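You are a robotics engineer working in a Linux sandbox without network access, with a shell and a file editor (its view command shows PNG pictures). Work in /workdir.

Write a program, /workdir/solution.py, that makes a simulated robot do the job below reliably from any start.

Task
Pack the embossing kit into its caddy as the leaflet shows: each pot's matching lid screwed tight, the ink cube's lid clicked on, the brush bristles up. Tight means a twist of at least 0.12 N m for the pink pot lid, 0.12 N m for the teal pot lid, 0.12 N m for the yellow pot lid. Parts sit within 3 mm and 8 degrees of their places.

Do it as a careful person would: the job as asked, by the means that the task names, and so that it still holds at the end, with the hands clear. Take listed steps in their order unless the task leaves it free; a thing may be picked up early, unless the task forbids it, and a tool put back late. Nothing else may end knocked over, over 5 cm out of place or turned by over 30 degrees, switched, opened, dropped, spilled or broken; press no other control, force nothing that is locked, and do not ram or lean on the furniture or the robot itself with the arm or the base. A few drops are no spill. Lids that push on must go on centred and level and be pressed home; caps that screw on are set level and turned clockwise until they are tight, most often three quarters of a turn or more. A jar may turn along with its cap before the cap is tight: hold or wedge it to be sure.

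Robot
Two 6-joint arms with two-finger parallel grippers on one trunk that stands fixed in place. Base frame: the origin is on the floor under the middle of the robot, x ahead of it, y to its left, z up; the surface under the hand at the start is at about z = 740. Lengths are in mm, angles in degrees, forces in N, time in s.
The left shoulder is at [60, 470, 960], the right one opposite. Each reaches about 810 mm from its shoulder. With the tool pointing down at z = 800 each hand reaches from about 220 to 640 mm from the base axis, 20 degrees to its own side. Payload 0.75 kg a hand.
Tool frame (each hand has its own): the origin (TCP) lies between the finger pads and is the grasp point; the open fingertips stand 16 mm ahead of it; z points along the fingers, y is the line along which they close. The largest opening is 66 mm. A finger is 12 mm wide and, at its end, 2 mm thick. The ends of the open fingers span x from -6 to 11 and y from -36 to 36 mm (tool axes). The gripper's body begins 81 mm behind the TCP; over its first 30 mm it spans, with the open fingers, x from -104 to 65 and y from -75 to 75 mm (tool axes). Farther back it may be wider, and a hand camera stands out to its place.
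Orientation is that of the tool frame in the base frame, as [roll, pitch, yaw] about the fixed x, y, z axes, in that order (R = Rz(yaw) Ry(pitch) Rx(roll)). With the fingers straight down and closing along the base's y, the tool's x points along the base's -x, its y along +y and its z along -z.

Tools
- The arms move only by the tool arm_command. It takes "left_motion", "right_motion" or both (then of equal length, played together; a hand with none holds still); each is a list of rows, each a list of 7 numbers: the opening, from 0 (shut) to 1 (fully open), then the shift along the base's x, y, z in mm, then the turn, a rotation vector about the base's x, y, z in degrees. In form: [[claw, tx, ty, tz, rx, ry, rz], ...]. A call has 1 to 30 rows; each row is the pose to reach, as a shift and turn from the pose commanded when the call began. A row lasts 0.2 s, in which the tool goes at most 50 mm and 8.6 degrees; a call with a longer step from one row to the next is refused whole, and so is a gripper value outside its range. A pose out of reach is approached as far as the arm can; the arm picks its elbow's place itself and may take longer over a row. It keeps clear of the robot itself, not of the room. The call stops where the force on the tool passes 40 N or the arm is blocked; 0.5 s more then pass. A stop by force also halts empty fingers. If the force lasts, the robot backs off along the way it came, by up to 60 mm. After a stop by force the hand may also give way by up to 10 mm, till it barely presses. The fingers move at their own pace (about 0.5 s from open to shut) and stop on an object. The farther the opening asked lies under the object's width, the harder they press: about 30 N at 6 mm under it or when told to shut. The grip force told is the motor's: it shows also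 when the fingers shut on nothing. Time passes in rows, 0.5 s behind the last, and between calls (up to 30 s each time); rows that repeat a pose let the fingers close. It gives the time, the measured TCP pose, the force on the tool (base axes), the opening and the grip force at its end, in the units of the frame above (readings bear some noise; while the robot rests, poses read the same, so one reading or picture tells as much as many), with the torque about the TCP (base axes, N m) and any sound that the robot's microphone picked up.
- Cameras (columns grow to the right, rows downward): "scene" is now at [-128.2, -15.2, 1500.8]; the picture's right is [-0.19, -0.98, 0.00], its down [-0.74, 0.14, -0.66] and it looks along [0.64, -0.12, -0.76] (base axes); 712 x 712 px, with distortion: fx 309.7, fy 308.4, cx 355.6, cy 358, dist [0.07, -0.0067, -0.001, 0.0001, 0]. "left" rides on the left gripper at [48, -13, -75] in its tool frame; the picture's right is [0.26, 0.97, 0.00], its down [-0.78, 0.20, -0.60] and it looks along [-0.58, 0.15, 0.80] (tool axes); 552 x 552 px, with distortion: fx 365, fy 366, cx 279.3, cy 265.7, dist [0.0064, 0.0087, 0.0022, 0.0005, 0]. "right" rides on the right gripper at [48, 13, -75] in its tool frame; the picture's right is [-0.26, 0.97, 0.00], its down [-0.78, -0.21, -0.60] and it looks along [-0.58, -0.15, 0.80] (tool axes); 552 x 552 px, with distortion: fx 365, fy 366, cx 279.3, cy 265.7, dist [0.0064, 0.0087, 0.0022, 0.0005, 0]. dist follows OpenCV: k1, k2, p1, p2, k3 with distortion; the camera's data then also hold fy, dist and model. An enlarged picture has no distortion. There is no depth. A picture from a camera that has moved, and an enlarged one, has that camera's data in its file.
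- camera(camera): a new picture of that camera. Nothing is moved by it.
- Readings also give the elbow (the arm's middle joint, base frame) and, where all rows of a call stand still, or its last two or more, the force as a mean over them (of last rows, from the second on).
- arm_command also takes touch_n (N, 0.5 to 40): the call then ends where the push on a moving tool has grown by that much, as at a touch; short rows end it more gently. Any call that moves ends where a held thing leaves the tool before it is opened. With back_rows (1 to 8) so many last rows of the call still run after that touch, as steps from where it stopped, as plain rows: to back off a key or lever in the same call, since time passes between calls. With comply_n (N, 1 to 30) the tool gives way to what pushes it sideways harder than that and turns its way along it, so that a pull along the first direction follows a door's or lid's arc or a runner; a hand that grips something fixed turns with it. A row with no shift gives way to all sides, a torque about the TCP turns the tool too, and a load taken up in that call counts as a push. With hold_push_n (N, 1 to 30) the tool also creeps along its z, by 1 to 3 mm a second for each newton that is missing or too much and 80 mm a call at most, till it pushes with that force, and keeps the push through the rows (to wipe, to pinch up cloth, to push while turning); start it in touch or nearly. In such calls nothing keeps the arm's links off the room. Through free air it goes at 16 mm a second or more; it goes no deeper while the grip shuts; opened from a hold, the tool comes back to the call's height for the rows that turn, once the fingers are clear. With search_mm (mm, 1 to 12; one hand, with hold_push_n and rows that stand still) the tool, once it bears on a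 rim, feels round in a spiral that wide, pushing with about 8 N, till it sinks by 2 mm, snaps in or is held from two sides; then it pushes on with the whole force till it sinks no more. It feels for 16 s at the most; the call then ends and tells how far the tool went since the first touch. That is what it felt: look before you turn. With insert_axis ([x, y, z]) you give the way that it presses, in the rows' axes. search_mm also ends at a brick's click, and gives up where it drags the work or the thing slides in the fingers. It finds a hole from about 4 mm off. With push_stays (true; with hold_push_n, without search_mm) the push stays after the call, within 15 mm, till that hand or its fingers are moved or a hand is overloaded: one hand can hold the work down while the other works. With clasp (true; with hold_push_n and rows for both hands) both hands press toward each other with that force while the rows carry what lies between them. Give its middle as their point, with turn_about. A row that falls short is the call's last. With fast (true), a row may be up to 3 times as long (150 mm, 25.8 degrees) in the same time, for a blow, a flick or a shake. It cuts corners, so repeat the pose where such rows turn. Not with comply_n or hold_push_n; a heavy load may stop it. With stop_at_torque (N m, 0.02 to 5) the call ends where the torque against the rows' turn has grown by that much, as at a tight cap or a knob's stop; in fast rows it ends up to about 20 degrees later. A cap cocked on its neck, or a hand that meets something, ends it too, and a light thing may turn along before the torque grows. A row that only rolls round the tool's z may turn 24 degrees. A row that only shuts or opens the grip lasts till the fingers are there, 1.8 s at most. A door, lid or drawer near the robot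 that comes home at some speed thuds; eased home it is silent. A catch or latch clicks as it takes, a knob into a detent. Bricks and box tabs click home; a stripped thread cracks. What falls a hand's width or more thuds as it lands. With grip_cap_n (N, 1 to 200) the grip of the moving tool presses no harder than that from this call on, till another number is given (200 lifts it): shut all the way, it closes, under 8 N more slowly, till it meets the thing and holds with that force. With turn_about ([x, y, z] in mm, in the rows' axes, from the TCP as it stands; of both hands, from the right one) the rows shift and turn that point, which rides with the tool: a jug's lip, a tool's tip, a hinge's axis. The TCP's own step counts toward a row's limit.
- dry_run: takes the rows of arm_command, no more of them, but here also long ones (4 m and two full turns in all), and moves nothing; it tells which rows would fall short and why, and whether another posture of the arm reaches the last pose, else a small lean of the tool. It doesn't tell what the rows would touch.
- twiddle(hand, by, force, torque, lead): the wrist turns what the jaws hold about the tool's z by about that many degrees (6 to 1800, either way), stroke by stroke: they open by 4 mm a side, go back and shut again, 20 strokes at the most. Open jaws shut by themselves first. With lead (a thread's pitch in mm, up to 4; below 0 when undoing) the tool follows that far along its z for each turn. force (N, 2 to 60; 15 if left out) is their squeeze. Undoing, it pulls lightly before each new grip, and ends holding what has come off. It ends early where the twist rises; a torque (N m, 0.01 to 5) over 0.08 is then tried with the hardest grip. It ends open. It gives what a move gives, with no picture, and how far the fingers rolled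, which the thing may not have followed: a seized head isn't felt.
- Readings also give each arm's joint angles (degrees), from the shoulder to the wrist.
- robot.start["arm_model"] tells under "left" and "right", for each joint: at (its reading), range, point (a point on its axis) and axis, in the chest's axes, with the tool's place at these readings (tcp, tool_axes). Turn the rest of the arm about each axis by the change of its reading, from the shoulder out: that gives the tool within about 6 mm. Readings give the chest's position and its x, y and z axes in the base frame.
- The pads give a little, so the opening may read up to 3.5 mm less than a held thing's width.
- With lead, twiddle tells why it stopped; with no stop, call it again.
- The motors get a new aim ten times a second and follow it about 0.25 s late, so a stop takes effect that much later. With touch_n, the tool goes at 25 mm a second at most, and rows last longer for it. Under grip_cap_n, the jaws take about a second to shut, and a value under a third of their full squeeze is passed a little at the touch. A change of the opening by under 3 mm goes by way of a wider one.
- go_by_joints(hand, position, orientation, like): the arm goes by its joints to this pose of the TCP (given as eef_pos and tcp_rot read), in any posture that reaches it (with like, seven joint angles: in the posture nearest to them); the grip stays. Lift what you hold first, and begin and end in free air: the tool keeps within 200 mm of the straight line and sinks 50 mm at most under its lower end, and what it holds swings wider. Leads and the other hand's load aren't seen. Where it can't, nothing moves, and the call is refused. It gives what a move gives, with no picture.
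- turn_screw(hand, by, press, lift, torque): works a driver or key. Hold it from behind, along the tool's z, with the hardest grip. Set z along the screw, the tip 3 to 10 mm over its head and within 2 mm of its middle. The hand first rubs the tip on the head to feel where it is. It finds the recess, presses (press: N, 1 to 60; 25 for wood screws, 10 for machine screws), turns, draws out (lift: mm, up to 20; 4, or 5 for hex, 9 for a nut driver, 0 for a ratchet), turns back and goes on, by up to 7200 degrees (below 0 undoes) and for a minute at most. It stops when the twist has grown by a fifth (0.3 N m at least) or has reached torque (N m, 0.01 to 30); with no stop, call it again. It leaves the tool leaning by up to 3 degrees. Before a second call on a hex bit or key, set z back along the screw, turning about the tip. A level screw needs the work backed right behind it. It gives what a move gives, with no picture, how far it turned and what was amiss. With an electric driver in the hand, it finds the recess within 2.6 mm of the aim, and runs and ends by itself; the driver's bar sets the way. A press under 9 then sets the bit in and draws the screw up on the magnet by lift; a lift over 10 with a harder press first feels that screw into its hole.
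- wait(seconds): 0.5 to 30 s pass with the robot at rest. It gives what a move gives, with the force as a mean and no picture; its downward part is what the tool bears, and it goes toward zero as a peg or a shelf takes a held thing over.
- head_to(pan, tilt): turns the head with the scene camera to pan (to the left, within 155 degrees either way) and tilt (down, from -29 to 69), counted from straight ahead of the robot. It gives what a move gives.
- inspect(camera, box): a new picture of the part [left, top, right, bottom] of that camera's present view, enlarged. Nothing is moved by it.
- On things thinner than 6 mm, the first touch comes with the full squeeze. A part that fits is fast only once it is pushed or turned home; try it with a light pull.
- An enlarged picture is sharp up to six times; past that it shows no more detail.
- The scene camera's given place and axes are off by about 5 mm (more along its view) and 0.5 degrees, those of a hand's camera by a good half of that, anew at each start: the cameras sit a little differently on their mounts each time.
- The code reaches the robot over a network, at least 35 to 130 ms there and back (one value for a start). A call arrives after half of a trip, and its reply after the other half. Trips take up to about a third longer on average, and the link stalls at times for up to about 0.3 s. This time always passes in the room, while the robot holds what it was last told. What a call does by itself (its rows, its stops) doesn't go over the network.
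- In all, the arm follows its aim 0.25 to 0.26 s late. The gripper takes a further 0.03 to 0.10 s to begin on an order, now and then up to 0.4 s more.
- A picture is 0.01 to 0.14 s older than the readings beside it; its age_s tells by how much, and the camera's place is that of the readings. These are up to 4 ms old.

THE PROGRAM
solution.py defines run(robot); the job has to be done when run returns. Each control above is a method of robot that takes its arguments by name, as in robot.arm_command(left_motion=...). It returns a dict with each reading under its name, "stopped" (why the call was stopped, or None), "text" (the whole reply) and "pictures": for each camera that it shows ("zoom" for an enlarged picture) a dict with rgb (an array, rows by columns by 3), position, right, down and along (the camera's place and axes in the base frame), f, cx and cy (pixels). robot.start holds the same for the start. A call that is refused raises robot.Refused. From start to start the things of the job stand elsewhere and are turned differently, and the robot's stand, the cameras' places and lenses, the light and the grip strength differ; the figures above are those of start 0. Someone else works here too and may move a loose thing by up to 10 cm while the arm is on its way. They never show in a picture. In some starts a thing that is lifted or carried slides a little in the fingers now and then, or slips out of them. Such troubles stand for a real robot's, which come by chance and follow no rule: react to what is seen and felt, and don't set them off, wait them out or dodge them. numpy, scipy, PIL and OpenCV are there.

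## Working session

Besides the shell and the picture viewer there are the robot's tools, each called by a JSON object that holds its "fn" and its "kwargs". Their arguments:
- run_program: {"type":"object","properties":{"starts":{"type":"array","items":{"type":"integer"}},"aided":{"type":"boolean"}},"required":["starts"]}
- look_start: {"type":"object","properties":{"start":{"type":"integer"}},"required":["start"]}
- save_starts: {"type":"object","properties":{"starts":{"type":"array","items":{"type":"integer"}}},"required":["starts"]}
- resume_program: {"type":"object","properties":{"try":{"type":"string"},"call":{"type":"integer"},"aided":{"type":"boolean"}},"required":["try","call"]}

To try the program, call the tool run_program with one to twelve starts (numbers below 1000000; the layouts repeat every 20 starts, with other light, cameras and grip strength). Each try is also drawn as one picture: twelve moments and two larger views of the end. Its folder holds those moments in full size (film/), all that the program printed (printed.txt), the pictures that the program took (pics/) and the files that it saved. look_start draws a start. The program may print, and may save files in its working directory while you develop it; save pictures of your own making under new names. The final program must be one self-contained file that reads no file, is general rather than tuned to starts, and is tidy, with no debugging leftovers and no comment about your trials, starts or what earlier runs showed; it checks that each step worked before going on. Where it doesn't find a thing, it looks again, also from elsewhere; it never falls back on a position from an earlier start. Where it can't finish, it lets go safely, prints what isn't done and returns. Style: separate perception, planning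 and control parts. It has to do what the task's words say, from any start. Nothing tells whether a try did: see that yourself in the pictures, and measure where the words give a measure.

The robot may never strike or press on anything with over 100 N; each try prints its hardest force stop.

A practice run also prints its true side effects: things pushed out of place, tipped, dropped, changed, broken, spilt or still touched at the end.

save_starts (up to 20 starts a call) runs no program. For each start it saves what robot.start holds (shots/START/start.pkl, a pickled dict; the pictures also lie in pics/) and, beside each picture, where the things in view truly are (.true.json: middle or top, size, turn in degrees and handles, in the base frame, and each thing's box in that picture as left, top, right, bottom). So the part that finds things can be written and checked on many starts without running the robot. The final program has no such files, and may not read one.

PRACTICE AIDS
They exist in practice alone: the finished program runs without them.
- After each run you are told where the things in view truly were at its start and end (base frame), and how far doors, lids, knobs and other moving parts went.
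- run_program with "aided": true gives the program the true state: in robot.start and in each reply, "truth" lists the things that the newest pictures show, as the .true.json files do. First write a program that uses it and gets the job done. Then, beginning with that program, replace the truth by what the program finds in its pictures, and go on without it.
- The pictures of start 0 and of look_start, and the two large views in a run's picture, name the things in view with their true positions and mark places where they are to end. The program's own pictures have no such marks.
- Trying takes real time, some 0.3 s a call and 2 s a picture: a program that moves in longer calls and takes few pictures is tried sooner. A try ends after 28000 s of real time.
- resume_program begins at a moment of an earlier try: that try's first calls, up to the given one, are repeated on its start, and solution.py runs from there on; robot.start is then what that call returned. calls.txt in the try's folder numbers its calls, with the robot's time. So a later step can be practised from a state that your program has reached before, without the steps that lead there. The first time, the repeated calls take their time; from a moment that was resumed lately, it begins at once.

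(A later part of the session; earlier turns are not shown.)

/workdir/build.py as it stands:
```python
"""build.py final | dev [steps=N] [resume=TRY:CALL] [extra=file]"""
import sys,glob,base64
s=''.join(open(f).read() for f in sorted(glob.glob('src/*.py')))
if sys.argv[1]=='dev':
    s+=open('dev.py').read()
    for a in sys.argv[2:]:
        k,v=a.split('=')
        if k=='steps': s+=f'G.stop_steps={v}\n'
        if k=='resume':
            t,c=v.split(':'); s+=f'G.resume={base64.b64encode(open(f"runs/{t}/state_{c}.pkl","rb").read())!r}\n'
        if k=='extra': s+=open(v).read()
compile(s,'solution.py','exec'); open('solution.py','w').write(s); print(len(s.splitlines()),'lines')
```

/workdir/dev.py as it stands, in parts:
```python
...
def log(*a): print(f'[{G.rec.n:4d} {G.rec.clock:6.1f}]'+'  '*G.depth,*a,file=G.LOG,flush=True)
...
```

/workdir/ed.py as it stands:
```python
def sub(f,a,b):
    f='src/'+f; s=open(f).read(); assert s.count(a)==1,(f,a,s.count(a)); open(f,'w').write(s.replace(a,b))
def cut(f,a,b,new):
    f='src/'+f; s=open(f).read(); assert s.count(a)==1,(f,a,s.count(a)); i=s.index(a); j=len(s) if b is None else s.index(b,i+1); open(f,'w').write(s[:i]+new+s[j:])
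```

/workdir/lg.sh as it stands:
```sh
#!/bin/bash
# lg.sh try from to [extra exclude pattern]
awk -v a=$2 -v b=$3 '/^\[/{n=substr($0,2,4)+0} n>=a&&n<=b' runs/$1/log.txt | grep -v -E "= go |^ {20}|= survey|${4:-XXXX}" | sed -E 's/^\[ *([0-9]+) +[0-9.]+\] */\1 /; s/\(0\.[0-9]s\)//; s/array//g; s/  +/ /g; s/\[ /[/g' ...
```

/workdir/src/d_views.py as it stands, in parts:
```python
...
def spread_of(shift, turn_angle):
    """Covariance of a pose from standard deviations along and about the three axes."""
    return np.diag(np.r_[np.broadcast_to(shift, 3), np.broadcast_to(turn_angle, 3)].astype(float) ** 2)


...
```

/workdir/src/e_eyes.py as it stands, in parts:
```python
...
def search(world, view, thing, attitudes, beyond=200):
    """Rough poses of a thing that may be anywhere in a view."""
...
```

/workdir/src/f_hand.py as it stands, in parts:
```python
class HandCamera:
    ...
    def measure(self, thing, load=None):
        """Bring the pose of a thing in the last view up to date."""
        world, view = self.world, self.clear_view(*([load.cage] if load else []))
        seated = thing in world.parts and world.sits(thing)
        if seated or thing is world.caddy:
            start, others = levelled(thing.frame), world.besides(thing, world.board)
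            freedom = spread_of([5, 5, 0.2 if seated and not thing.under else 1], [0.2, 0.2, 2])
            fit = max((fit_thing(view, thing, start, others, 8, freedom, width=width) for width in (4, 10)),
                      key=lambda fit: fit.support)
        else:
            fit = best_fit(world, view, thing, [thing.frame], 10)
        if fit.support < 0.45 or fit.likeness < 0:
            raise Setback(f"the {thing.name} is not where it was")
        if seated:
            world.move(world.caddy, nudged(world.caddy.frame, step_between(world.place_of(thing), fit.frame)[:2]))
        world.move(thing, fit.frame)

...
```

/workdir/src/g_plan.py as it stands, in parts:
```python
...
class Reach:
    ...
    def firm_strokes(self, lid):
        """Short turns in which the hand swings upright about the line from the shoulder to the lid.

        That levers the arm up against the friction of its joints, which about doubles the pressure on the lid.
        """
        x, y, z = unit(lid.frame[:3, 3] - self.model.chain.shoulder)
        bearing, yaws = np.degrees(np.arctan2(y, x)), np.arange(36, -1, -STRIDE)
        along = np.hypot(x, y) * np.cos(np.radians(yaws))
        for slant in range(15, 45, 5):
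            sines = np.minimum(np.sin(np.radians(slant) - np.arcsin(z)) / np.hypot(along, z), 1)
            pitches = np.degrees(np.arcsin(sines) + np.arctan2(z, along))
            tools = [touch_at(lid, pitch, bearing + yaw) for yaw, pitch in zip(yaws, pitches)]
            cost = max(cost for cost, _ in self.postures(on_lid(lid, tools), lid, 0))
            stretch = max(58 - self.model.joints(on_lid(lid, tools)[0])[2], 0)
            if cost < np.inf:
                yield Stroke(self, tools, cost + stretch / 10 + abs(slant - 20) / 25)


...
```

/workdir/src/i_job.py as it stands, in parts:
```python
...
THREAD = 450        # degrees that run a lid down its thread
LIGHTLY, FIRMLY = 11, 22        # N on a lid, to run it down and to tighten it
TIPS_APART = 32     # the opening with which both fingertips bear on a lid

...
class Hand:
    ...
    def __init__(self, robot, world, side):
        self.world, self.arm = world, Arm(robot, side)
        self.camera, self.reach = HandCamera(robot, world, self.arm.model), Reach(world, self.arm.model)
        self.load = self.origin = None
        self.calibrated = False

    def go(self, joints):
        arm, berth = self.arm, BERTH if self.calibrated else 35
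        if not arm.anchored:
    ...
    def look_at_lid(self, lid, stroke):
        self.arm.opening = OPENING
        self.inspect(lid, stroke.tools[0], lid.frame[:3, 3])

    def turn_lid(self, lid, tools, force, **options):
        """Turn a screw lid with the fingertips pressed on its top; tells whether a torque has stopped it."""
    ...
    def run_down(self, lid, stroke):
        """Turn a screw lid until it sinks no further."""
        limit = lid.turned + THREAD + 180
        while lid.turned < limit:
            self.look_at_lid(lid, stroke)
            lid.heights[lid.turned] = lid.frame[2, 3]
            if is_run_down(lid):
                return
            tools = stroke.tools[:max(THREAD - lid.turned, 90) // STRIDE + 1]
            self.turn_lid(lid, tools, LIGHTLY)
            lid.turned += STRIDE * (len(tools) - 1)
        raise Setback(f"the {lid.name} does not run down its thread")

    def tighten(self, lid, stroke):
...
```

```bash
cd /workdir && cat > /tmp/e.py <<'EOF'
from ed import *
sub('f_hand.py','''            freedom = spread_of([5, 5, 0.2 if seated and not thing.under else 1], [0.2, 0.2, 2])
''','''            freedom = spread_of([5, 5, (4 if thing.under else 0.2) if seated else 1], [0.2, 0.2, 2])
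''')
sub('g_plan.py','stretch = max(58 -','stretch = max(62 -')
sub('i_job.py','''LIGHTLY, FIRMLY = 11, 22        # N on a lid, to run it down and to tighten it
''','''LIGHTLY, FIRMLY = 11, 22        # N on a lid, to run it down and at the least to tighten it
''')
sub('i_job.py','''        self.calibrated = False

    def go(''','''        self.calibrated = False
        self.firmly = FIRMLY + 4

    def go(''')
sub('i_job.py','''            self.look_at_lid(lid, stroke)
            if self.turn_lid(lid, stroke.tools, FIRMLY, **options):
                break
        lid.fastened = True
''','''            self.look_at_lid(lid, stroke)
            try:
                if self.turn_lid(lid, stroke.tools, self.firmly, **options):
                    break
            except Setback as stop:
                self.firmly = max(self.firmly - 2 * ("force" in str(stop)), FIRMLY)
                raise
        lid.fastened = True
''')
EOF
PYTHONPATH=. python /tmp/e.py && python build.py dev && grep -h "!!" runs/0[2-4]*/log.txt | sed -E 's/^\[[^]]*\] *//' | cut -c1-150 | sort | uniq -c | sort -rn | head -30
```

```text
1966 lines
     10 !! screw_on the pink lid does not feel tight
      9 !! go stopped in row 19 (right hand): the force on the tool passed its limit at 40 N (the readings are from after the stop); the commanded pose is now
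      8 !! screw_on the teal lid does not feel tight
      7 !! measure the ink cube is not where it was
      6 !! press stopped in row 8 (right hand): the torque grew by the amount asked; the commanded pose is now the measured one
      4 !! press stopped in row 6 (right hand): the force on the tool passed its limit at 40 N (the readings are from after the stop); the commanded pose is n
      3 !! press stopped in row 7 (right hand): the force on the tool passed its limit at 40 N (the readings are from after the stop); the commanded pose is n
      3 !! grasp_on the teal pot is not to be made out in the hand
      3 !! go stopped in row 16 (right hand): the force on the tool passed its limit at 40 N (the readings are from after the stop); the commanded pose is now
      2 !! press stopped in row 9 (left hand): the force on the tool passed its limit at 40 N (the readings are from after the stop); the commanded pose is no
      2 !! press stopped in row 8 (left hand): the torque grew by the amount asked; the commanded pose is now the measured one
      2 !! press stopped in row 25 (right hand): the torque grew by the amount asked; the commanded pose is now the measured one
      2 !! measure the pink lid is not where it was
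      2 !! go stopped in row 20 (right hand): the force on the tool passed its limit at 40 N (the readings are from after the stop); the commanded pose is now
      2 !! come_down the fingers meet something on their way down
      1 !! screw_on the teal lid is askew
      1 !! run_down the yellow lid does not run down its thread
      1 !! run_down the pink lid does not run down its thread
      1 !! put the hand has no room at the ink cube
      1 !! press the right arm fell short
      1 !! press stopped in row 8 (left hand): the force on the tool passed its limit at 40 N (the readings are from after the stop); the commanded pose is no
      1 !! press stopped in row 6 (left hand): the force on the tool passed its limit at 40 N (the readings are from after the stop); the commanded pose is no
      1 !! press stopped in row 4 (right hand): the torque grew by the amount asked; the commanded pose is now the measured one
      1 !! press stopped in row 20 (right hand): the torque grew by the amount asked; the commanded pose is now the measured one
      1 !! measure the teal pot is not where it was
      1 !! measure the teal lid is not where it was
      1 !! measure the pink pot is not where it was
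      1 !! hunt the ink cube is nowhere to be seen
      1 !! hover the hand has no room at the ink cube
      1 !! home_in the right hand does not get to its place
```

{"fn": "run_program", "kwargs": {"starts": [40,41,49], "aided": true}}

```text
start 40: the program ran to its end; ended at 1246 s after 731 calls; force stops 0; side effects: none; picture: runs/044_start40/film.png
truly, at the start (base frame, mm): kit caddy middle [472.0, -134.0, 760.0], turned 99.0 degrees; pink powder pot middle [307.0, 110.0, 773.0], turned -56.0 degrees; teal powder pot middle [303.0, -217.0, 773.0], turned -38.0 degrees; yellow powder pot middle [448.0, 270.0, 760.0], turned 178.0 degrees; mini ink cube middle [299.0, -58.0, 763.0], turned -96.0 degrees; dusting brush middle [419.0, -449.0, 803.0], turned 90.0 degrees; pink pot lid middle [359.0, -332.0, 755.0], turned 106.0 degrees; teal pot lid middle [488.0, -438.0, 755.0], turned 179.0 degrees; yellow pot lid middle [495.0, 22.0, 755.0], turned -12.0 degrees; ink cube lid middle [341.0, -436.0, 755.0], turned 53.0 degrees; embossing kit project board middle [404.0, -134.0, 744.0], turned -90.0 degrees; brush stand middle [419.0, -449.0, 760.0], turned -90.0 degrees; embossing kit leaflet middle [704.0, -85.0, 873.0], turned -85.0 degrees; teal t-shirt middle [609.0, -628.0, 776.0], its own corners (two of the hem, then the upper outer ends) [[605.0, -549.0, 745.0], [613.0, -621.0, 745.0], [511.0, -677.0, 745.0], [686.0, -573.0, 745.0]], the middle of its top edge [586.0, -712.0, 749.0], 20% lying open
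truly, at the end (base frame, mm): kit caddy middle [470.0, -147.0, 760.0], turned 98.0 degrees; pink powder pot middle [449.0, -221.0, 780.0], turned 33.0 degrees; teal powder pot middle [439.0, -152.0, 780.0], turned 169.0 degrees; yellow powder pot middle [428.0, -83.0, 780.0], turned 129.0 degrees; mini ink cube middle [508.0, -177.0, 770.0], turned -172.0 degrees; dusting brush middle [492.0, -73.0, 805.0], turned 67.0 degrees; pink pot lid middle [449.0, -221.0, 801.0], turned -145.0 degrees; teal pot lid middle [439.0, -152.0, 801.0], turned 6.0 degrees; yellow pot lid middle [428.0, -83.0, 801.0], turned 111.0 degrees; ink cube lid middle [508.0, -177.0, 784.0], turned -172.0 degrees; brush stand middle [419.0, -449.0, 760.0], turned -90.0 degrees
The kit is packed.
calls 731 clock 1246.2 cpu 67

start 41: the program ran to its end; ended at 1219 s after 687 calls; force stops 0; side effects: none; picture: runs/044_start41/film.png
truly, at the start (base frame, mm): kit caddy middle [459.0, 54.0, 760.0], turned 4.0 degrees; pink powder pot middle [584.0, 243.0, 773.0], turned -89.0 degrees; teal powder pot middle [371.0, 289.0, 773.0], turned -95.0 degrees; yellow powder pot middle [512.0, 383.0, 760.0], turned 1.0 degrees; mini ink cube middle [398.0, 224.0, 763.0], turned 40.0 degrees; dusting brush middle [470.0, -340.0, 803.0], turned 90.0 degrees; pink pot lid middle [472.0, -91.0, 755.0], turned 0.0 degrees; teal pot lid middle [366.0, -206.0, 755.0], turned 90.0 degrees; yellow pot lid middle [501.0, -241.0, 755.0], turned 62.0 degrees; ink cube lid middle [534.0, -328.0, 755.0], turned 155.0 degrees; embossing kit project board middle [455.0, -25.0, 744.0], turned -90.0 degrees
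truly, at the end (base frame, mm): kit caddy middle [452.0, 63.0, 760.0], turned 4.0 degrees; pink powder pot middle [380.0, 88.0, 780.0], turned 61.0 degrees; teal powder pot middle [450.0, 94.0, 780.0], turned 73.0 degrees; yellow powder pot middle [520.0, 99.0, 780.0], turned 16.0 degrees; mini ink cube middle [419.0, 28.0, 770.0], turned 4.0 degrees; dusting brush middle [525.0, 34.0, 805.0], turned -155.0 degrees; pink pot lid middle [380.0, 88.0, 801.0], turned 160.0 degrees; teal pot lid middle [450.0, 94.0, 801.0], turned -88.0 degrees; yellow pot lid middle [520.0, 99.0, 801.0], turned -129.0 degrees; ink cube lid middle [419.0, 28.0, 784.0], turned 4.0 degrees; brush stand middle [468.0, -339.0, 760.0], turned -90.0 degrees
Setback: the hand has no room at the yellow lid
The kit is packed.
calls 687 clock 1218.3 cpu 67

start 49: the program ran to its end; ended at 1284 s after 755 calls; force stops 0; side effects: none; picture: runs/044_start49/film.png
truly, at the start (base frame, mm): kit caddy middle [437.0, -25.0, 760.0], turned -90.0 degrees; pink powder pot middle [511.0, 385.0, 760.0], turned 178.0 degrees; teal powder pot middle [434.0, 306.0, 773.0], turned -11.0 degrees; yellow powder pot middle [543.0, 239.0, 773.0], turned 177.0 degrees; mini ink cube middle [337.0, 240.0, 763.0], turned 159.0 degrees; dusting brush middle [420.0, -340.0, 803.0], turned 90.0 degrees; pink pot lid middle [282.0, -432.0, 746.0], turned -177.0 degrees; teal pot lid middle [313.0, -102.0, 755.0], turned 58.0 degrees; yellow pot lid middle [513.0, -276.0, 755.0], turned 35.0 degrees; ink cube lid middle [287.0, -232.0, 755.0], turned -71.0 degrees; brush stand middle [420.0, -340.0, 760.0], turned -90.0 degrees; embossing kit project board middle [405.0, -25.0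, 744.0], turned -90.0 degrees
truly, at the end (base frame, mm): kit caddy middle [434.0, -36.0, 760.0], turned -92.0 degrees; pink powder pot middle [467.0, 33.0, 780.0], turned -12.0 degrees; teal powder pot middle [465.0, -38.0, 780.0], turned 115.0 degrees; yellow powder pot middle [463.0, -108.0, 780.0], turned 4.0 degrees; mini ink cube middle [402.0, 1.0, 770.0], turned 88.0 degrees; dusting brush middle [399.0, -105.0, 805.0], turned 85.0 degrees; pink pot lid middle [467.0, 33.0, 801.0], turned 96.0 degrees; teal pot lid middle [465.0, -38.0, 801.0], turned 110.0 degrees; yellow pot lid middle [463.0, -108.0, 801.0], turned -94.0 degrees; ink cube lid middle [402.0, 1.0, 784.0], turned 88.0 degrees; brush stand middle [420.0, -340.0, 760.0], turned -90.0 degrees; teal t-shirt middle [610.0, -528.0, 776.0], its own corners (two of the hem, then the upper outer ends) [[605.0, -448.0, 745.0], [613.0, -521.0, 745.0], [511.0, -577.0, 745.0], [686.0, -473.0, 745.0]], the middle of its top edge [586.0, -612.0, 749.0], 20% lying open; shirt basket middle [600.0, -524.0, 765.0], turned -180.0 degrees
The kit is packed.
calls 755 clock 1283.4 cpu 60
```

```bash
cd /workdir && cat > rel.py <<'EOF'
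"""rel.py try... : per lid: total thread angle at the end, strokes, setbacks; per try caddy drift"""
import sys,re,glob
for a in sys.argv[1:]:
  for f in sorted(glob.glob(f'runs/{a}*/log.txt')):
    print('==',f.split('/')[1]); cur=None; D={}; mode=None
    for l in open(f):
        m=re.search(r'\] +(pick|run_down|tighten|click_on) \w+ (?:Hold\()?(\w+ \w+)',l)
        if m: mode,cur=m[1],m[2]
        if m and mode in('run_down','tighten'): D.setdefault(cur,[]).append(re.search(r'Stroke\((.*)\)',l)[1].replace('pitch ','p').replace('angle ','a'))
        m=re.search(r'rel ([\d.]+) turned',l)
        if m and cur and 'cube' not in cur:
            if mode=='pick': D[cur]=[float(m[1])]
            else: D[cur].append(float(m[1]))
        if '!!' in l or 'Trace' in l or '>>' in l and 'snap' not in l: print('  ',re.sub(' +',' ',l.strip())[:170])
    for k,v in D.items():
        t=0; r0=v[0]; o=[]
        for r in v[1:]:
            if isinstance(r,str): o.append(f'[{r}]')
            elif not isinstance(r0,str): t+=(r-r0+20)%360-20; r0=r; o.append(f'{t:.0f}')
        print('  ',k,*o)
EOF
python rel.py 044
```

```text
== 044_start40
   pink lid [right p0 a270] 264 431 435 [right p-15 a36] 450 449 449
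   teal lid [right p0 a270] 265 437 438 [right p-15 a36] 451 451 451
   yellow lid [right p0 a270] 264 436 438 [right p-15 a36] 450 450 450
== 044_start41
   [ 437 807.9] !! put the hand has no room at the yellow lid
   pink lid [left p0 a270] 266 432 436 [left p-15 a36] 451 450 450
   teal lid [left p0 a270] 267 436 438 [left p-15 a36] 451 450 451
   yellow lid [left p0 a270] 263 434 440 [left p-20 a36] 450 450 450
== 044_start49
   pink lid [left p-10 a90] 89 178 267 355 430 432 [left p-20 a36] 450 450 450
   teal lid [right p-10 a90] 89 178 266 356 430 432 [right p-20 a36] 450 450 450
   yellow lid [right p0 a270] 266 431 438 [right p-15 a36] 451 451 451
```

View /workdir/runs/044_start41/film.png

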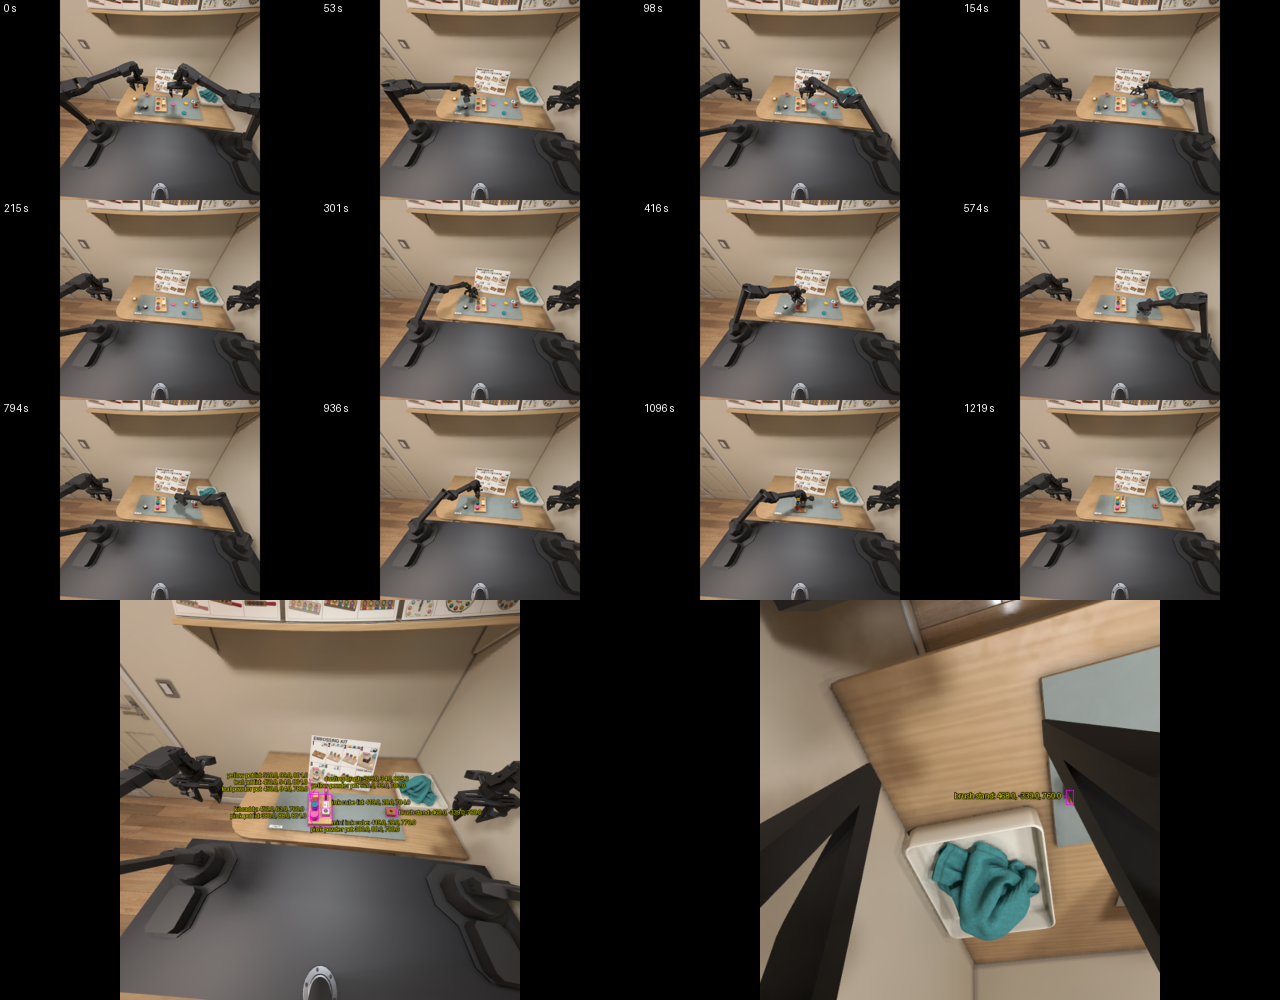

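```bash
cd /workdir; W=190 ./lg.sh 044_start41 425 475
```

```text
425 = measure yellow lid sup 0.95 like 0.93 shown 1.00 doubt 0.00 at [497.5 -240.1 754.9] lean 0.1 ERR [1.5 -0.4 -0.2] tilt 0 
428 = home_in miss [-0.73 0.09 17.45] 
434 = lower () left -0.6 miss [0.62 1.21 -0.63] turn [-0. 0.1 -0. ] F [-5.9 -7.6 4. ] 
434 = come_down miss [0.6 1.2 -0.6 -0. 0.1 -0. ] 
435 = grip gap 41.6 force 32.7 
437 = grasp_on change [0.4 -0.1 -0.5 -0.2 -1.8 0.1] sup [0.91, 0.91, 0.91, 0.91, 0.91, 0.32, 0.33] at [496.8 -238.6 775.1] lean 1.6 ERR [1.9 0. -0. ] tilt 1 
437 put right None
437 !! put the hand has no room at the yellow lid
437 STEP
437 carry_on right
442 = grasp_on change [0. 0. 0. -0. 0.2 0.1] sup [0.9, 0.9, 0.9, 0.9, 0.9, 0.9, 0.29] at [496.7 -240.3 777.6] lean 1.8 ERR [1.8 0.4 -0.5] tilt 0 
442 put right <[340.5 -124.6 755. ] lean 0>
442 hover right <[340.5 -124.6 755. ] lean 0> <[336.4 -122.1 767.7] lean 142> 19
444 = grasp_on change [-0.1 -0. 0.2 -0. -0.1 0. ] sup [0.89, 0.89, 0.89, 0.89, 0.89, 0.89, 0.27] at [341.2 -124.6 771.6] lean 0.4 ERR [1.1 -1.2 -0.6] tilt 2 
446 = lower (14,) left 14.1 miss [0.06 1.42 14.14] turn [-0.3 0.4 0.2] F [-0.6 -4.3 3.2] 
449 = home_in miss [0.03 0.52 14.8 ] 
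454 = lower () left -0.5 miss [-1.18 0.4 -0.47] turn [-0.4 0.5 -0.3] F [-3.2 -8. 5.8] 
455 = press 4.0 at [339.4 -124. 749. ] F [-0.5 -6.3 7.8] M [0.18 -0.17 0.21] q [68. 41. 96. -45. 57. 127.] 
457 = grip gap 56.3 force 0.0 
458 = let_go true (([344., -123., 755.]), 91.0, 0) in caddy [-124.42 -173.74 -5. ] rel 88.0 turned 0 
458 STEP
464 carry yellow lid
464 pick left Hold(yellow lid,left,pitch -20,cost 1.2)
467 = measure yellow lid sup 0.97 like 1.00 shown 1.00 doubt 0.00 at [340.9 -123.2 755.2] lean 0.0 ERR [1.8 -0.8 -0. ] tilt 0 
469 = home_in miss [-0.05 0.3 12.42] 
471 = lower () left 0.1 miss [-1.03 2.13 0.14] turn [0.1 -0.2 -0.2] F [-1.3 4. 6.9] 
471 = come_down miss [-1.1 2.1 0.1 0.1 -0.2 -0.2] 
472 = grip gap 41.7 force 32.7 
474 = grasp_on change [-0.1 0.2 -1.2 0.2 -0.7 -0.1] sup [0.91, 0.91, 0.43, 0.91, 0.91, 0.91, 0.45] at [338.3 -121.2 772.4] lean 0.4 ERR [1.2 -0.8 0.3] tilt 1 
474 put left None
```

{"fn": "run_program", "kwargs": {"starts": [79,43,47,48,57], "aided": true}}

```text
start 79: the program ran to its end; ended at 1859 s after 1096 calls; force stops 0; side effects: none; picture: runs/045_start79/film.png
truly, at the start (base frame, mm): kit caddy middle [527.0, -69.0, 760.0], turned -87.0 degrees; pink powder pot middle [410.0, -51.0, 773.0], turned 33.0 degrees; teal powder pot middle [435.0, 172.0, 773.0], turned -91.0 degrees; yellow powder pot middle [589.0, 119.0, 773.0], turned 114.0 degrees; mini ink cube middle [374.0, 40.0, 763.0], turned -114.0 degrees; dusting brush middle [526.0, -384.0, 803.0], turned 93.0 degrees; pink pot lid middle [389.0, -258.0, 755.0], turned 42.0 degrees; teal pot lid middle [590.0, -242.0, 755.0], turned -175.0 degrees; yellow pot lid middle [655.0, -330.0, 755.0], turned -104.0 degrees; ink cube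 lid middle [460.0, -249.0, 755.0], turned 102.0 degrees; embossing kit project board middle [495.0, -70.0, 744.0], turned -87.0 degrees; brush stand middle [526.0, -384.0, 760.0], turned -87.0 degrees
truly, at the end (base frame, mm): kit caddy middle [524.0, -69.0, 760.0], turned -87.0 degrees; pink powder pot middle [551.0, 2.0, 780.0], turned -104.0 degrees; teal powder pot middle [554.0, -68.0, 780.0], turned 125.0 degrees; yellow powder pot middle [558.0, -138.0, 780.0], turned 146.0 degrees; mini ink cube middle [490.0, -34.0, 770.0], turned -177.0 degrees; dusting brush middle [494.0, -141.0, 805.0], turned 154.0 degrees; pink pot lid middle [551.0, 2.0, 801.0], turned -113.0 degrees; teal pot lid middle [554.0, -68.0, 801.0], turned -98.0 degrees; yellow pot lid middle [558.0, -138.0, 801.0], turned -99.0 degrees; ink cube lid middle [490.0, -34.0, 784.0], turned 3.0 degrees; brush stand middle [524.0, -385.0, 760.0], turned -87.0 degrees
Setback: the pink pot is not where it was
Setback: the yellow lid does not run down its thread
The kit is packed.
calls 1096 clock 1858.1 cpu 78

start 43: the program ran to its end; ended at 1851 s after 1095 calls; force stops 0; side effects: none; picture: runs/045_start43/film.png
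truly, at the start (base frame, mm): kit caddy middle [463.0, 40.0, 760.0], turned 92.0 degrees; pink powder pot middle [420.0, 282.0, 773.0], turned 116.0 degrees; teal powder pot middle [613.0, 257.0, 768.0], turned 171.0 degrees; yellow powder pot middle [525.0, 392.0, 764.0], turned 125.0 degrees; mini ink cube middle [328.0, 83.0, 763.0], turned -83.0 degrees; dusting brush middle [472.0, -319.0, 803.0], turned 91.0 degrees; pink pot lid middle [581.0, -110.0, 755.0], turned 73.0 degrees; teal pot lid middle [423.0, -413.0, 746.0], turned 50.0 degrees; yellow pot lid middle [360.0, -260.0, 755.0], turned 91.0 degrees; ink cube lid middle [581.0, -223.0, 755.0], turned -106.0 degrees; embossing kit project board middle [451.0, -4.0, 744.0], turned -89.0 degrees; brush stand middle [472.0, -319.0, 760.0], turned -89.0 degrees
truly, at the end (base frame, mm): kit caddy middle [465.0, 41.0, 760.0], turned 91.0 degrees; pink powder pot middle [435.0, -30.0, 780.0], turned -172.0 degrees; teal powder pot middle [433.0, 41.0, 780.0], turned -21.0 degrees; yellow powder pot middle [432.0, 111.0, 780.0], turned 166.0 degrees; mini ink cube middle [498.0, 6.0, 770.0], turned -179.0 degrees; dusting brush middle [497.0, 111.0, 805.0], turned 65.0 degrees; pink pot lid middle [435.0, -30.0, 801.0], turned 173.0 degrees; teal pot lid middle [433.0, 41.0, 801.0], turned 83.0 degrees; yellow pot lid middle [432.0, 111.0, 801.0], turned -154.0 degrees; ink cube lid middle [498.0, 6.0, 784.0], turned -88.0 degrees; brush stand middle [475.0, -305.0, 760.0], turned -90.0 degrees
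Setback: the yellow lid does not run down its thread
Setback: the brush does not go in
Setback: the brush does not go in
Setback: the hand has no room at the brush
Setback: the brush does not go in
Setback: the hand has no room at the brush
Setback: the hand has no room at the brush
Setback: the hand has no room at the brush
Setback: the hand has no room at the brush
Setback: the hand has no room at the brush
The kit is packed.
calls 1095 clock 1850.5 cpu 92

start 47: the program ran to its end; ended at 1207 s after 664 calls; force stops 0; side effects: none; picture: runs/045_start47/film.png
truly, at the start (base frame, mm): kit caddy middle [441.0, -21.0, 760.0], turned 153.0 degrees; pink powder pot middle [577.0, 166.0, 773.0], turned 43.0 degrees; teal powder pot middle [322.0, 183.0, 773.0], turned 145.0 degrees; yellow powder pot middle [432.0, 280.0, 773.0], turned 70.0 degrees; mini ink cube middle [619.0, 253.0, 760.0], turned -85.0 degrees; dusting brush middle [470.0, -340.0, 803.0], turned 90.0 degrees; pink pot lid middle [471.0, -269.0, 755.0], turned 163.0 degrees; teal pot lid middle [400.0, -225.0, 755.0], turned -142.0 degrees; yellow pot lid middle [587.0, -226.0, 755.0], turned -100.0 degrees; ink cube lid middle [459.0, -414.0, 746.0], turned 150.0 degrees; embossing kit project board middle [455.0, -25.0, 744.0], turned -90.0 degrees; brush stand middle [470.0, -340.0, 760.0], turned -90.0 degrees
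truly, at the end (base frame, mm): kit caddy middle [432.0, -27.0, 760.0], turned 153.0 degrees; pink powder pot middle [480.0, -87.0, 780.0], turned -171.0 degrees; teal powder pot middle [418.0, -56.0, 780.0], turned -45.0 degrees; yellow powder pot middle [356.0, -24.0, 780.0], turned -86.0 degrees; mini ink cube middle [479.0, -14.0, 770.0], turned -117.0 degrees; dusting brush middle [385.0, 33.0, 805.0], turned -177.0 degrees; pink pot lid middle [480.0, -87.0, 801.0], turned -47.0 degrees; teal pot lid middle [418.0, -56.0, 801.0], turned 60.0 degrees; yellow pot lid middle [356.0, -24.0, 801.0], turned 58.0 degrees; ink cube lid middle [479.0, -14.0, 784.0], turned 152.0 degrees; brush stand middle [470.0, -340.0, 760.0], turned -90.0 degrees
The kit is packed.
calls 664 clock 1207.0 cpu 63

start 48: the program ran to its end; ended at 4891 s after 2577 calls; force stops 0; side effects: none; picture: runs/045_start48/film.png
truly, at the start (base frame, mm): kit caddy middle [501.0, -55.0, 760.0], turned -90.0 degrees; pink powder pot middle [344.0, -38.0, 773.0], turned -126.0 degrees; teal powder pot middle [403.0, 277.0, 773.0], turned 107.0 degrees; yellow powder pot middle [558.0, 274.0, 773.0], turned 51.0 degrees; mini ink cube middle [451.0, 210.0, 763.0], turned 37.0 degrees; dusting brush middle [484.0, -369.0, 803.0], turned 90.0 degrees; pink pot lid middle [501.0, -199.0, 755.0], turned 0.0 degrees; teal pot lid middle [478.0, -287.0, 755.0], turned -179.0 degrees; yellow pot lid middle [405.0, -245.0, 755.0], turned -159.0 degrees; ink cube lid middle [581.0, -366.0, 755.0], turned 154.0 degrees; embossing kit project board middle [469.0, -54.0, 744.0], turned -90.0 degrees; brush stand middle [484.0, -369.0, 760.0], turned -90.0 degrees
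truly, at the end (base frame, mm): kit caddy middle [531.0, -63.0, 760.0], turned -92.0 degrees; pink powder pot middle [564.0, 6.0, 780.0], turned 118.0 degrees; teal powder pot middle [561.0, -64.0, 780.0], turned -27.0 degrees; yellow powder pot middle [594.0, 280.0, 773.0], turned 49.0 degrees; mini ink cube middle [590.0, -366.0, 763.0], turned -116.0 degrees; dusting brush middle [495.0, -132.0, 805.0], turned 160.0 degrees; pink pot lid middle [564.0, 6.0, 801.0], turned 105.0 degrees; teal pot lid middle [561.0, -64.0, 801.0], turned -16.0 degrees; yellow pot lid middle [406.0, -247.0, 755.0], turned -159.0 degrees; ink cube lid middle [590.0, -366.0, 777.0], turned 155.0 degrees; brush stand middle [483.0, -372.0, 760.0], turned -90.0 degrees
he yellow pot does not go in
Setback: the yellow pot does not go in
Setback: the yellow pot does not go in
Setback: the yellow pot does not go in
Setback: the yellow pot does not go in
Setback: the yellow pot does not go in
Setback: the yellow pot does not go in
Setback: the yellow pot does not go in
Setback: the yellow pot does not go in
Setback: the yellow pot does not go in
Setback: the yellow pot does not go in
Setback: the yellow pot does not go in
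Setback: the yellow pot does not go in
Setback: the yellow pot does not go in
Setback: the yellow pot does not go in
Setback: the yellow pot does not go in
Setback: the yellow pot does not go in
Setback: the yellow pot does not go in
Setback: the yellow pot does not go in
Setback: the yellow pot does not go in
Setback: the yellow pot does not go in
Setback: the yellow pot does not go in
Setback: the yellow pot does not go in
Setback: the yellow pot does not go in
Setback: the yellow pot does not go in
Setback: the yellow pot does not go in
Setback: the yellow pot does not go in
Setback: the yellow pot does not go in
Setback: the yellow pot does not go in
Setback: the left hand does not get to its place
Setback: the yellow pot does not go in
Setback: the yellow pot does not go in
Setback: the yellow pot does not go in
Setback: the yellow pot does not go in
Setback: the yellow pot does not go in
Setback: the left hand does not get to its place
Setback: the left hand does not get to its place
Setback: the left hand does not get to its place
Setback: the pink lid does not go in
Setback: the pink lid does not go in
Setback: the pink lid does not go in
Setback: the pink lid does not go in
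Setback: the pink lid does not go in
Setback: the ink cube lid does not go in
Setback: the ink cube lid does not go in
Setback: the ink cube lid does not go in
Setback: the ink cube lid does not go in
Setback: the ink cube lid does not go in
Setback: the ink cube is not where it was
Setback: the ink cube is not where it was
Setback: the ink cube is not where it was
Setback: the ink cube is not where it was
Setback: the ink cube is not where it was
Setback: the ink cube is not where it was
Setback: the ink cube is not where it was
Setback: the ink cube is not where it was
Setback: the ink cube is not where it was
Setback: the ink cube is not where it was
Setback: the ink cube is not where it was
Setback: the brush is not between the fingers
Not done: yellow pot, yellow lid, ink cube, ink cube lid.
calls 2577 clock 4890.4 cpu 414

start 57: the program ran to its end; ended at 1659 s after 942 calls; force stops 0; side effects: none; picture: runs/045_start57/film.png
truly, at the start (base frame, mm): kit caddy middle [532.0, -28.0, 760.0], turned 91.0 degrees; pink powder pot middle [573.0, 191.0, 773.0], turned -91.0 degrees; teal powder pot middle [427.0, 59.0, 773.0], turned -79.0 degrees; yellow powder pot middle [398.0, -63.0, 773.0], turned 82.0 degrees; mini ink cube middle [430.0, 257.0, 763.0], turned 147.0 degrees; dusting brush middle [457.0, -334.0, 803.0], turned 88.0 degrees; pink pot lid middle [316.0, -222.0, 755.0], turned -45.0 degrees; teal pot lid middle [545.0, -347.0, 755.0], turned 74.0 degrees; yellow pot lid middle [521.0, -198.0, 755.0], turned -84.0 degrees; ink cube lid middle [404.0, -160.0, 755.0], turned -54.0 degrees; brush stand middle [457.0, -334.0, 760.0], turned -92.0 degrees; embossing kit project board middle [451.0, -19.0, 744.0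], turned -92.0 degrees; teal t-shirt middle [659.0, -528.0, 776.0], its own corners (two of the hem, then the upper outer ends) [[655.0, -449.0, 745.0], [663.0, -521.0, 745.0], [561.0, -577.0, 745.0], [736.0, -473.0, 745.0]], the middle of its top edge [636.0, -612.0, 749.0], 20% lying open; shirt basket middle [650.0, -525.0, 765.0], turned -180.0 degrees
truly, at the end (base frame, mm): kit caddy middle [533.0, -20.0, 760.0], turned 91.0 degrees; pink powder pot middle [505.0, -91.0, 780.0], turned 79.0 degrees; teal powder pot middle [502.0, -22.0, 780.0], turned 76.0 degrees; yellow powder pot middle [500.0, 49.0, 780.0], turned -112.0 degrees; mini ink cube middle [566.0, -56.0, 770.0], turned 91.0 degrees; dusting brush middle [564.0, 51.0, 805.0], turned -162.0 degrees; pink pot lid middle [505.0, -91.0, 801.0], turned 62.0 degrees; teal pot lid middle [502.0, -22.0, 801.0], turned -144.0 degrees; yellow pot lid middle [500.0, 49.0, 801.0], turned -84.0 degrees; ink cube lid middle [566.0, -56.0, 784.0], turned 2.0 degrees; brush stand middle [456.0, -335.0, 760.0], turned -92.0 degrees
Setback: the right arm has not arrived
Setback: the caddy is not to be seen
Setback: the caddy is not to be seen
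Setback: the caddy is not to be seen
Setback: the caddy is not to be seen
The kit is packed.
calls 942 clock 1658.2 cpu 108
```

```bash
cd /workdir; python rel.py 045 | grep -v "does not go in" | cut -c1-200 | head -70; W=210 ./lg.sh 045_start48 0 125
```

```text
== 045_start43
   [ 532 993.8] !! run_down the yellow lid does not run down its thread
   [ 781 1384.8] !! put the hand has no room at the brush
   [ 854 1508.4] !! hover the hand has no room at the brush
   [ 899 1568.1] !! put the hand has no room at the brush
   [ 944 1631.1] !! put the hand has no room at the brush
   [ 987 1692.3] !! put the hand has no room at the brush
   [1030 1753.0] !! put the hand has no room at the brush
   pink lid [right p0 a270] 266 433 436 [right p-20 a36] 450 450 449
   teal lid [left p0 a270] 266 435 436 [left p-20 a36] 450 450 450
   yellow lid [left p0 a270] 266 434 436 436 [left p0 a270] [left p-15 a36] 449 450 449
== 045_start47
   pink lid [right p0 a270] 260 430 435 [right p-15 a36] 449 450 449
   teal lid [right p0 a270] 258 434 439 [right p-15 a36] 450 450 449
   yellow lid [right p0 a270] 257 432 436 [left p-15 a36] 449 449 449
== 045_start48
   [1176 2123.5] !! home_in the left hand does not get to its place
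   [1353 2416.1] !! home_in the left hand does not get to its place
   [1368 2441.2] !! home_in the left hand does not get to its place
   [1383 2466.2] !! home_in the left hand does not get to its place
   [2271 3954.3] !! measure the ink cube is not where it was
   [2286 4004.5] !! measure the ink cube is not where it was
   [2301 4056.0] !! measure the ink cube is not where it was
   [2341 4193.0] !! measure the ink cube is not where it was
   [2381 4328.3] !! measure the ink cube is not where it was
   [2396 4380.6] !! measure the ink cube is not where it was
   [2411 4432.6] !! measure the ink cube is not where it was
   [2451 4568.1] !! measure the ink cube is not where it was
   [2486 4686.9] !! measure the ink cube is not where it was
   [2501 4738.1] !! measure the ink cube is not where it was
   [2516 4789.4] !! measure the ink cube is not where it was
   [2532 4821.0] !! pick the brush is not between the fingers
   pink lid [left p-30 a42] 30 59 97 139 168 208 246 275 312 354 389 428 432 433 [left p-30 a36] 450 450 450
   teal lid [right p-20 a60] 60 120 180 240 298 353 412 431 433 434 [right p-25 a36] 451 450 451
== 045_start57
   [ 98 240.0] !! go the right arm has not arrived
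   [ 104 245.5] !! carry_on the caddy is not to be seen
   [ 108 255.7] !! carry_on the caddy is not to be seen
   [ 112 265.9] !! carry_on the caddy is not to be seen
   [ 116 276.0] !! carry_on the caddy is not to be seen
   pink lid [right p0 a270] 265 436 443 [right p-20 a36] 450 451 451
   teal lid [right p-20 a60] 59 116 176 233 288 346 404 431 432 431 [right p-25 a36] 449 449 450
   yellow lid [left p-20 a66] 65 129 194 257 322 386 431 433 433 [left p-20 a36] 449 450 450
== 045_start79
   [ 61 192.4] !! measure the pink pot is not where it was
   [ 933 1597.1] !! run_down the yellow lid does not run down its thread
   pink lid [left p-30 a30] 29 58 87 116 145 174 205 235 264 294 324 354 383 413 435 434 435 435 [left p-35 a36] 450 450 450
   teal lid [right p-30 a48] 47 93 141 187 234 280 326 373 420 433 435 435 [right p-30 a36] 450 450 450
   yellow lid [right p-20 a72] 71 141 212 283 354 424 432 436 436 [right p-20 a78] [right p-20 a36] 450 450 450
0 STEP
13 calibrate left
16 = calibrate True sup 0.94 like 0.75 shown 0.96 doubt 0.00 errors [-0.5 -0.8 -0.4 -1.7 1.6 -0.3 -6. -0.5 1.8 1.1 -2.3 -0.5 0.1 0.1 0. ] worst 0.2 
19 = calibrate True sup 0.97 like 0.82 shown 0.94 doubt 0.00 errors [-0.2 -0.2 0.1 -0.9 0.1 -0.6 -11.6 -0.2 6.9 1.1 -1.8 -1.1 0.5 0.1 0. ] worst 1.3 
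23 = calibrate True sup 0.98 like 0.79 shown 0.94 doubt 0.00 errors [-0.2 -0.1 -0.2 -0.9 0.3 -0.7 -11.6 0.5 6.5 1. -1.7 -1. 0.6 0.2 0. ] worst 1.2 
26 = calibrate True sup 0.97 like 0.87 shown 0.95 doubt 0.00 errors [-0.2 -0.1 -0. -0.8 0.3 -0.7 -12.2 -0.7 7.4 1. -1.6 -1. 0.6 0.2 0. ] worst 1.3 
29 = calibrate True sup 0.99 like 0.84 shown 0.94 doubt 0.00 errors [-0.2 0. -0.1 -0.8 0.2 -0.7 -11.6 -0.2 9.4 1. -1.7 -1. 0.6 0.2 0. ] worst 2.4 
32 = calibrate True sup 0.98 like 0.86 shown 0.98 doubt 0.00 errors [-0.2 -0. 0. -0.8 0.1 -0.7 -11.3 -0.4 9.7 1. -1.6 -1. 0.6 0.2 0. ] worst 2.4 
32 STEP
36 calibrate right
38 = calibrate True sup 0.99 like 0.80 shown 0.94 doubt 0.00 errors [0.4 -0.7 -0.3 -1.2 2.5 1.4 -7.9 1.2 1.5 2.1 0.6 -4.4 0. 0. 0. ] worst 0.2 
41 = calibrate True sup 0.99 like 0.76 shown 0.95 doubt 0.00 errors [-0.3 -0.5 0.7 -1.1 1.1 0.6 -13.4 2. 7.2 2.6 0.3 -4.3 -0.2 -0.4 0. ] worst 2.0 
45 = calibrate True sup 0.99 like 0.76 shown 0.97 doubt 0.00 errors [0.6 -0.1 0.7 -1.4 0.3 1.5 -10.9 -3.7 10.5 2.3 0.3 -4.5 -0.1 -0.1 0. ] worst 1.5 
48 = calibrate True sup 0.95 like 0.79 shown 0.97 doubt 0.00 errors [0.5 -0.1 0.8 -1.5 0.2 1.4 -12.6 -2. 11. 2.2 0.4 -4.7 -0.1 -0. 0. ] worst 1.9 
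50 = calibrate True sup 0.99 like 0.72 shown 0.91 doubt 0.00 errors [0.6 0.4 0.3 -1.6 0.3 1.6 -13.1 -4.1 12.7 2.3 0.4 -4.7 -0.2 -0.1 0. ] worst 2.7 
52 = calibrate True sup 0.99 like 0.83 shown 0.99 doubt 0.00 errors [0.8 0.6 0.2 -1.6 0.2 1.7 -11.7 -5.4 14.6 2.3 0.3 -4.7 -0.2 -0.1 0. ] worst 2.6 
52 STEP
56 carry pink pot
56 pick left Hold(pink pot,left,pitch -20,cost 0.9)
59 = measure pink pot sup 0.87 like 0.56 shown 1.00 doubt 0.11 at [326.7 -41.3 782.7] lean 0.7 ERR [-0.3 -0.8 -1.9] tilt 0 
60 = home_in miss [-0.62 0.16 14.29] 
64 = lower () left -1.4 miss [0.12 -0.2 -1.4 ] turn [0.1 -0.1 0.2] F [-2.6 5.6 4.4] 
64 = come_down miss [0.1 -0.2 -1.4 0.1 -0.1 0.2] 
65 = grip gap 38.2 force 33.1 
67 = grasp_on change [0. -0. -0. 0.1 -0.2 -0. ] sup [0.86, 0.86, 0.36, 0.86, 0.86, 0.86, 0.35] at [325.7 -39.1 798.8] lean 0.8 ERR [-0.5 1. -1.8] tilt 1 
67 put left None
69 = grasp_on change [-0. 0. 0.1 -0. -0. 0. ] sup [0.84, 0.84, 0.32, 0.84, 0.84, 0.84, 0.35] at [503.5 23.7 879.8] lean 1.2 ERR [0.8 -0.9 1.8] tilt 1 
69 = measure caddy sup 0.95 like 0.76 shown 0.55 doubt 0.00 at [484.8 -60.3 769.3] lean 0.2 yaw -89.9 TRUE (([502., -55., 760.]), -90.0, 0) 
69 hover left <[515.7 9.8 789. ] lean 0> <[515.5 11.4 797.6] lean 161> 25
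71 = grasp_on change [0.1 -0. -0. 0. 0. -0. ] sup [0.85, 0.85, 0.23, 0.85, 0.85, 0.85, 0.22] at [515.6 10.2 815. ] lean 0.2 ERR [-0.3 0.9 1. ] tilt 1 
72 = lower (20,) left 18.4 miss [-0.83 0.17 18.39] turn [0.3 0.2 -0.1] F [-14.8 14.2 2.1] 
75 = home_in miss [-0.59 -0.28 18.89] 
79 = lower () left -0.1 miss [0.48 -0.07 -0.11] turn [0.4 0.4 -0. ] F [-18.5 19.4 2.4] 
81 = grip gap 53.5 force 0.1 
82 = let_go true (([533., 15., 780.]), -143.0, 0) in caddy [-70. 31. 20.] 
82 STEP
89 carry teal pot
89 pick left Hold(teal pot,left,pitch -40,cost 2.6)
91 = measure teal pot sup 0.75 like -0.03 shown 1.00 doubt 0.11 at [389.2 273. 782.9] lean 1.1 ERR [-0. 2.8 0.8] tilt 0 
93 = home_in miss [0.53 0.31 11.91] 
99 = lower () left -0.6 miss [0.49 -0.08 -0.61] turn [-0.4 -0.2 -0.6] F [-5.5 0.4 3.7] 
99 = come_down miss [0.5 -0. -0.6 -0.4 -0.2 -0.6] 
100 = grip gap 38.1 force 32.8 
102 = grasp_on change [0.4 0. -1.2 -0. -1.6 0. ] sup [0.58, 0.57, 0.19, 0.17, 0.58, 0.32, 0.32] at [389.9 274.3 802.8] lean 1.0 ERR [-1.2 3.2 0.7] tilt 0 
102 put left None
104 = grasp_on change [-0.1 -0. 0.6 0.1 0.6 -0. ] sup [0.57, 0.56, 0.23, 0.24, 0.58, 0.49, 0.36] at [493.1 -15.4 867.5] lean 2.0 ERR [0.4 -1.1 1.1] tilt 2 
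104 = measure caddy sup 0.96 like 0.80 shown 0.39 doubt 0.00 at [483.9 -60.2 769.5] lean 0.3 yaw -90.1 TRUE (([502., -55., 760.]), -90.0, 0) 
104 hover left <[515. -60.2 789.4] lean 0> <[514. -55.9 797.8] lean 142> 25
106 = grasp_on change [0.8 0.3 -1.6 0.2 6.6 -0.1] sup [0.46, 0.47, 0.23, 0.23, 0.47, 0.58, 0.31] at [514.5 -57.4 813.2] lean 7.1 ERR [-2.8 0.3 0.8] tilt 0 
108 = grasp_on change [-0.2 0. 0.4 0.1 -0.5 -0.1] sup [0.54, 0.54, 0.25, 0.2, 0.54, 0.38, 0.33] at [514.6 -59. 805.8] lean 0.8 ERR [-2.2 0.5 0.4] tilt 6 
108 = lower (20,) left 15.4 miss [-0.53 1.49 15.39] turn [0.3 0.3 0.1] F [4.6 -6.5 -0.3] 
114 = home_in miss [-0.09 -0.5 17.83] 
117 = lower () left 12.0 miss [2.12 -0.6 12. ] turn [-0.7 -0.1 -0.1] F [-7.1 7.7 9.4] 
118 = press 3.0 at [515.5 -58.4 774.8] F [-0.4 1.3 5.2] M [-0.1 -0.22 0.06] q [-45. 60. 54. -28. 25. 38.] 
121 = lower () left 5.7 miss [2.57 -0.75 5.72] turn [-1.7 0.8 -0.5] F [-11.4 10.1 12.8] 
122 = press 3.0 at [517. -60.3 772.3] F [3.5 -3.8 7.2] M [0.54 0.11 -0.12] q [-44. 61. 53. -32. 25. 42.] 
124 = lower () left 5.6 miss [2.74 -1.01 5.63] turn [-1.7 1.7 -0.3] F [-8.5 8. 12.6] 
125 = press 3.0 at [517.7 -60.6 771.7] F [-1.4 -0.4 7.4] M [0.36 -0.35 0.09] q [-44. 61. 52. -31. 25. 41.] 
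```

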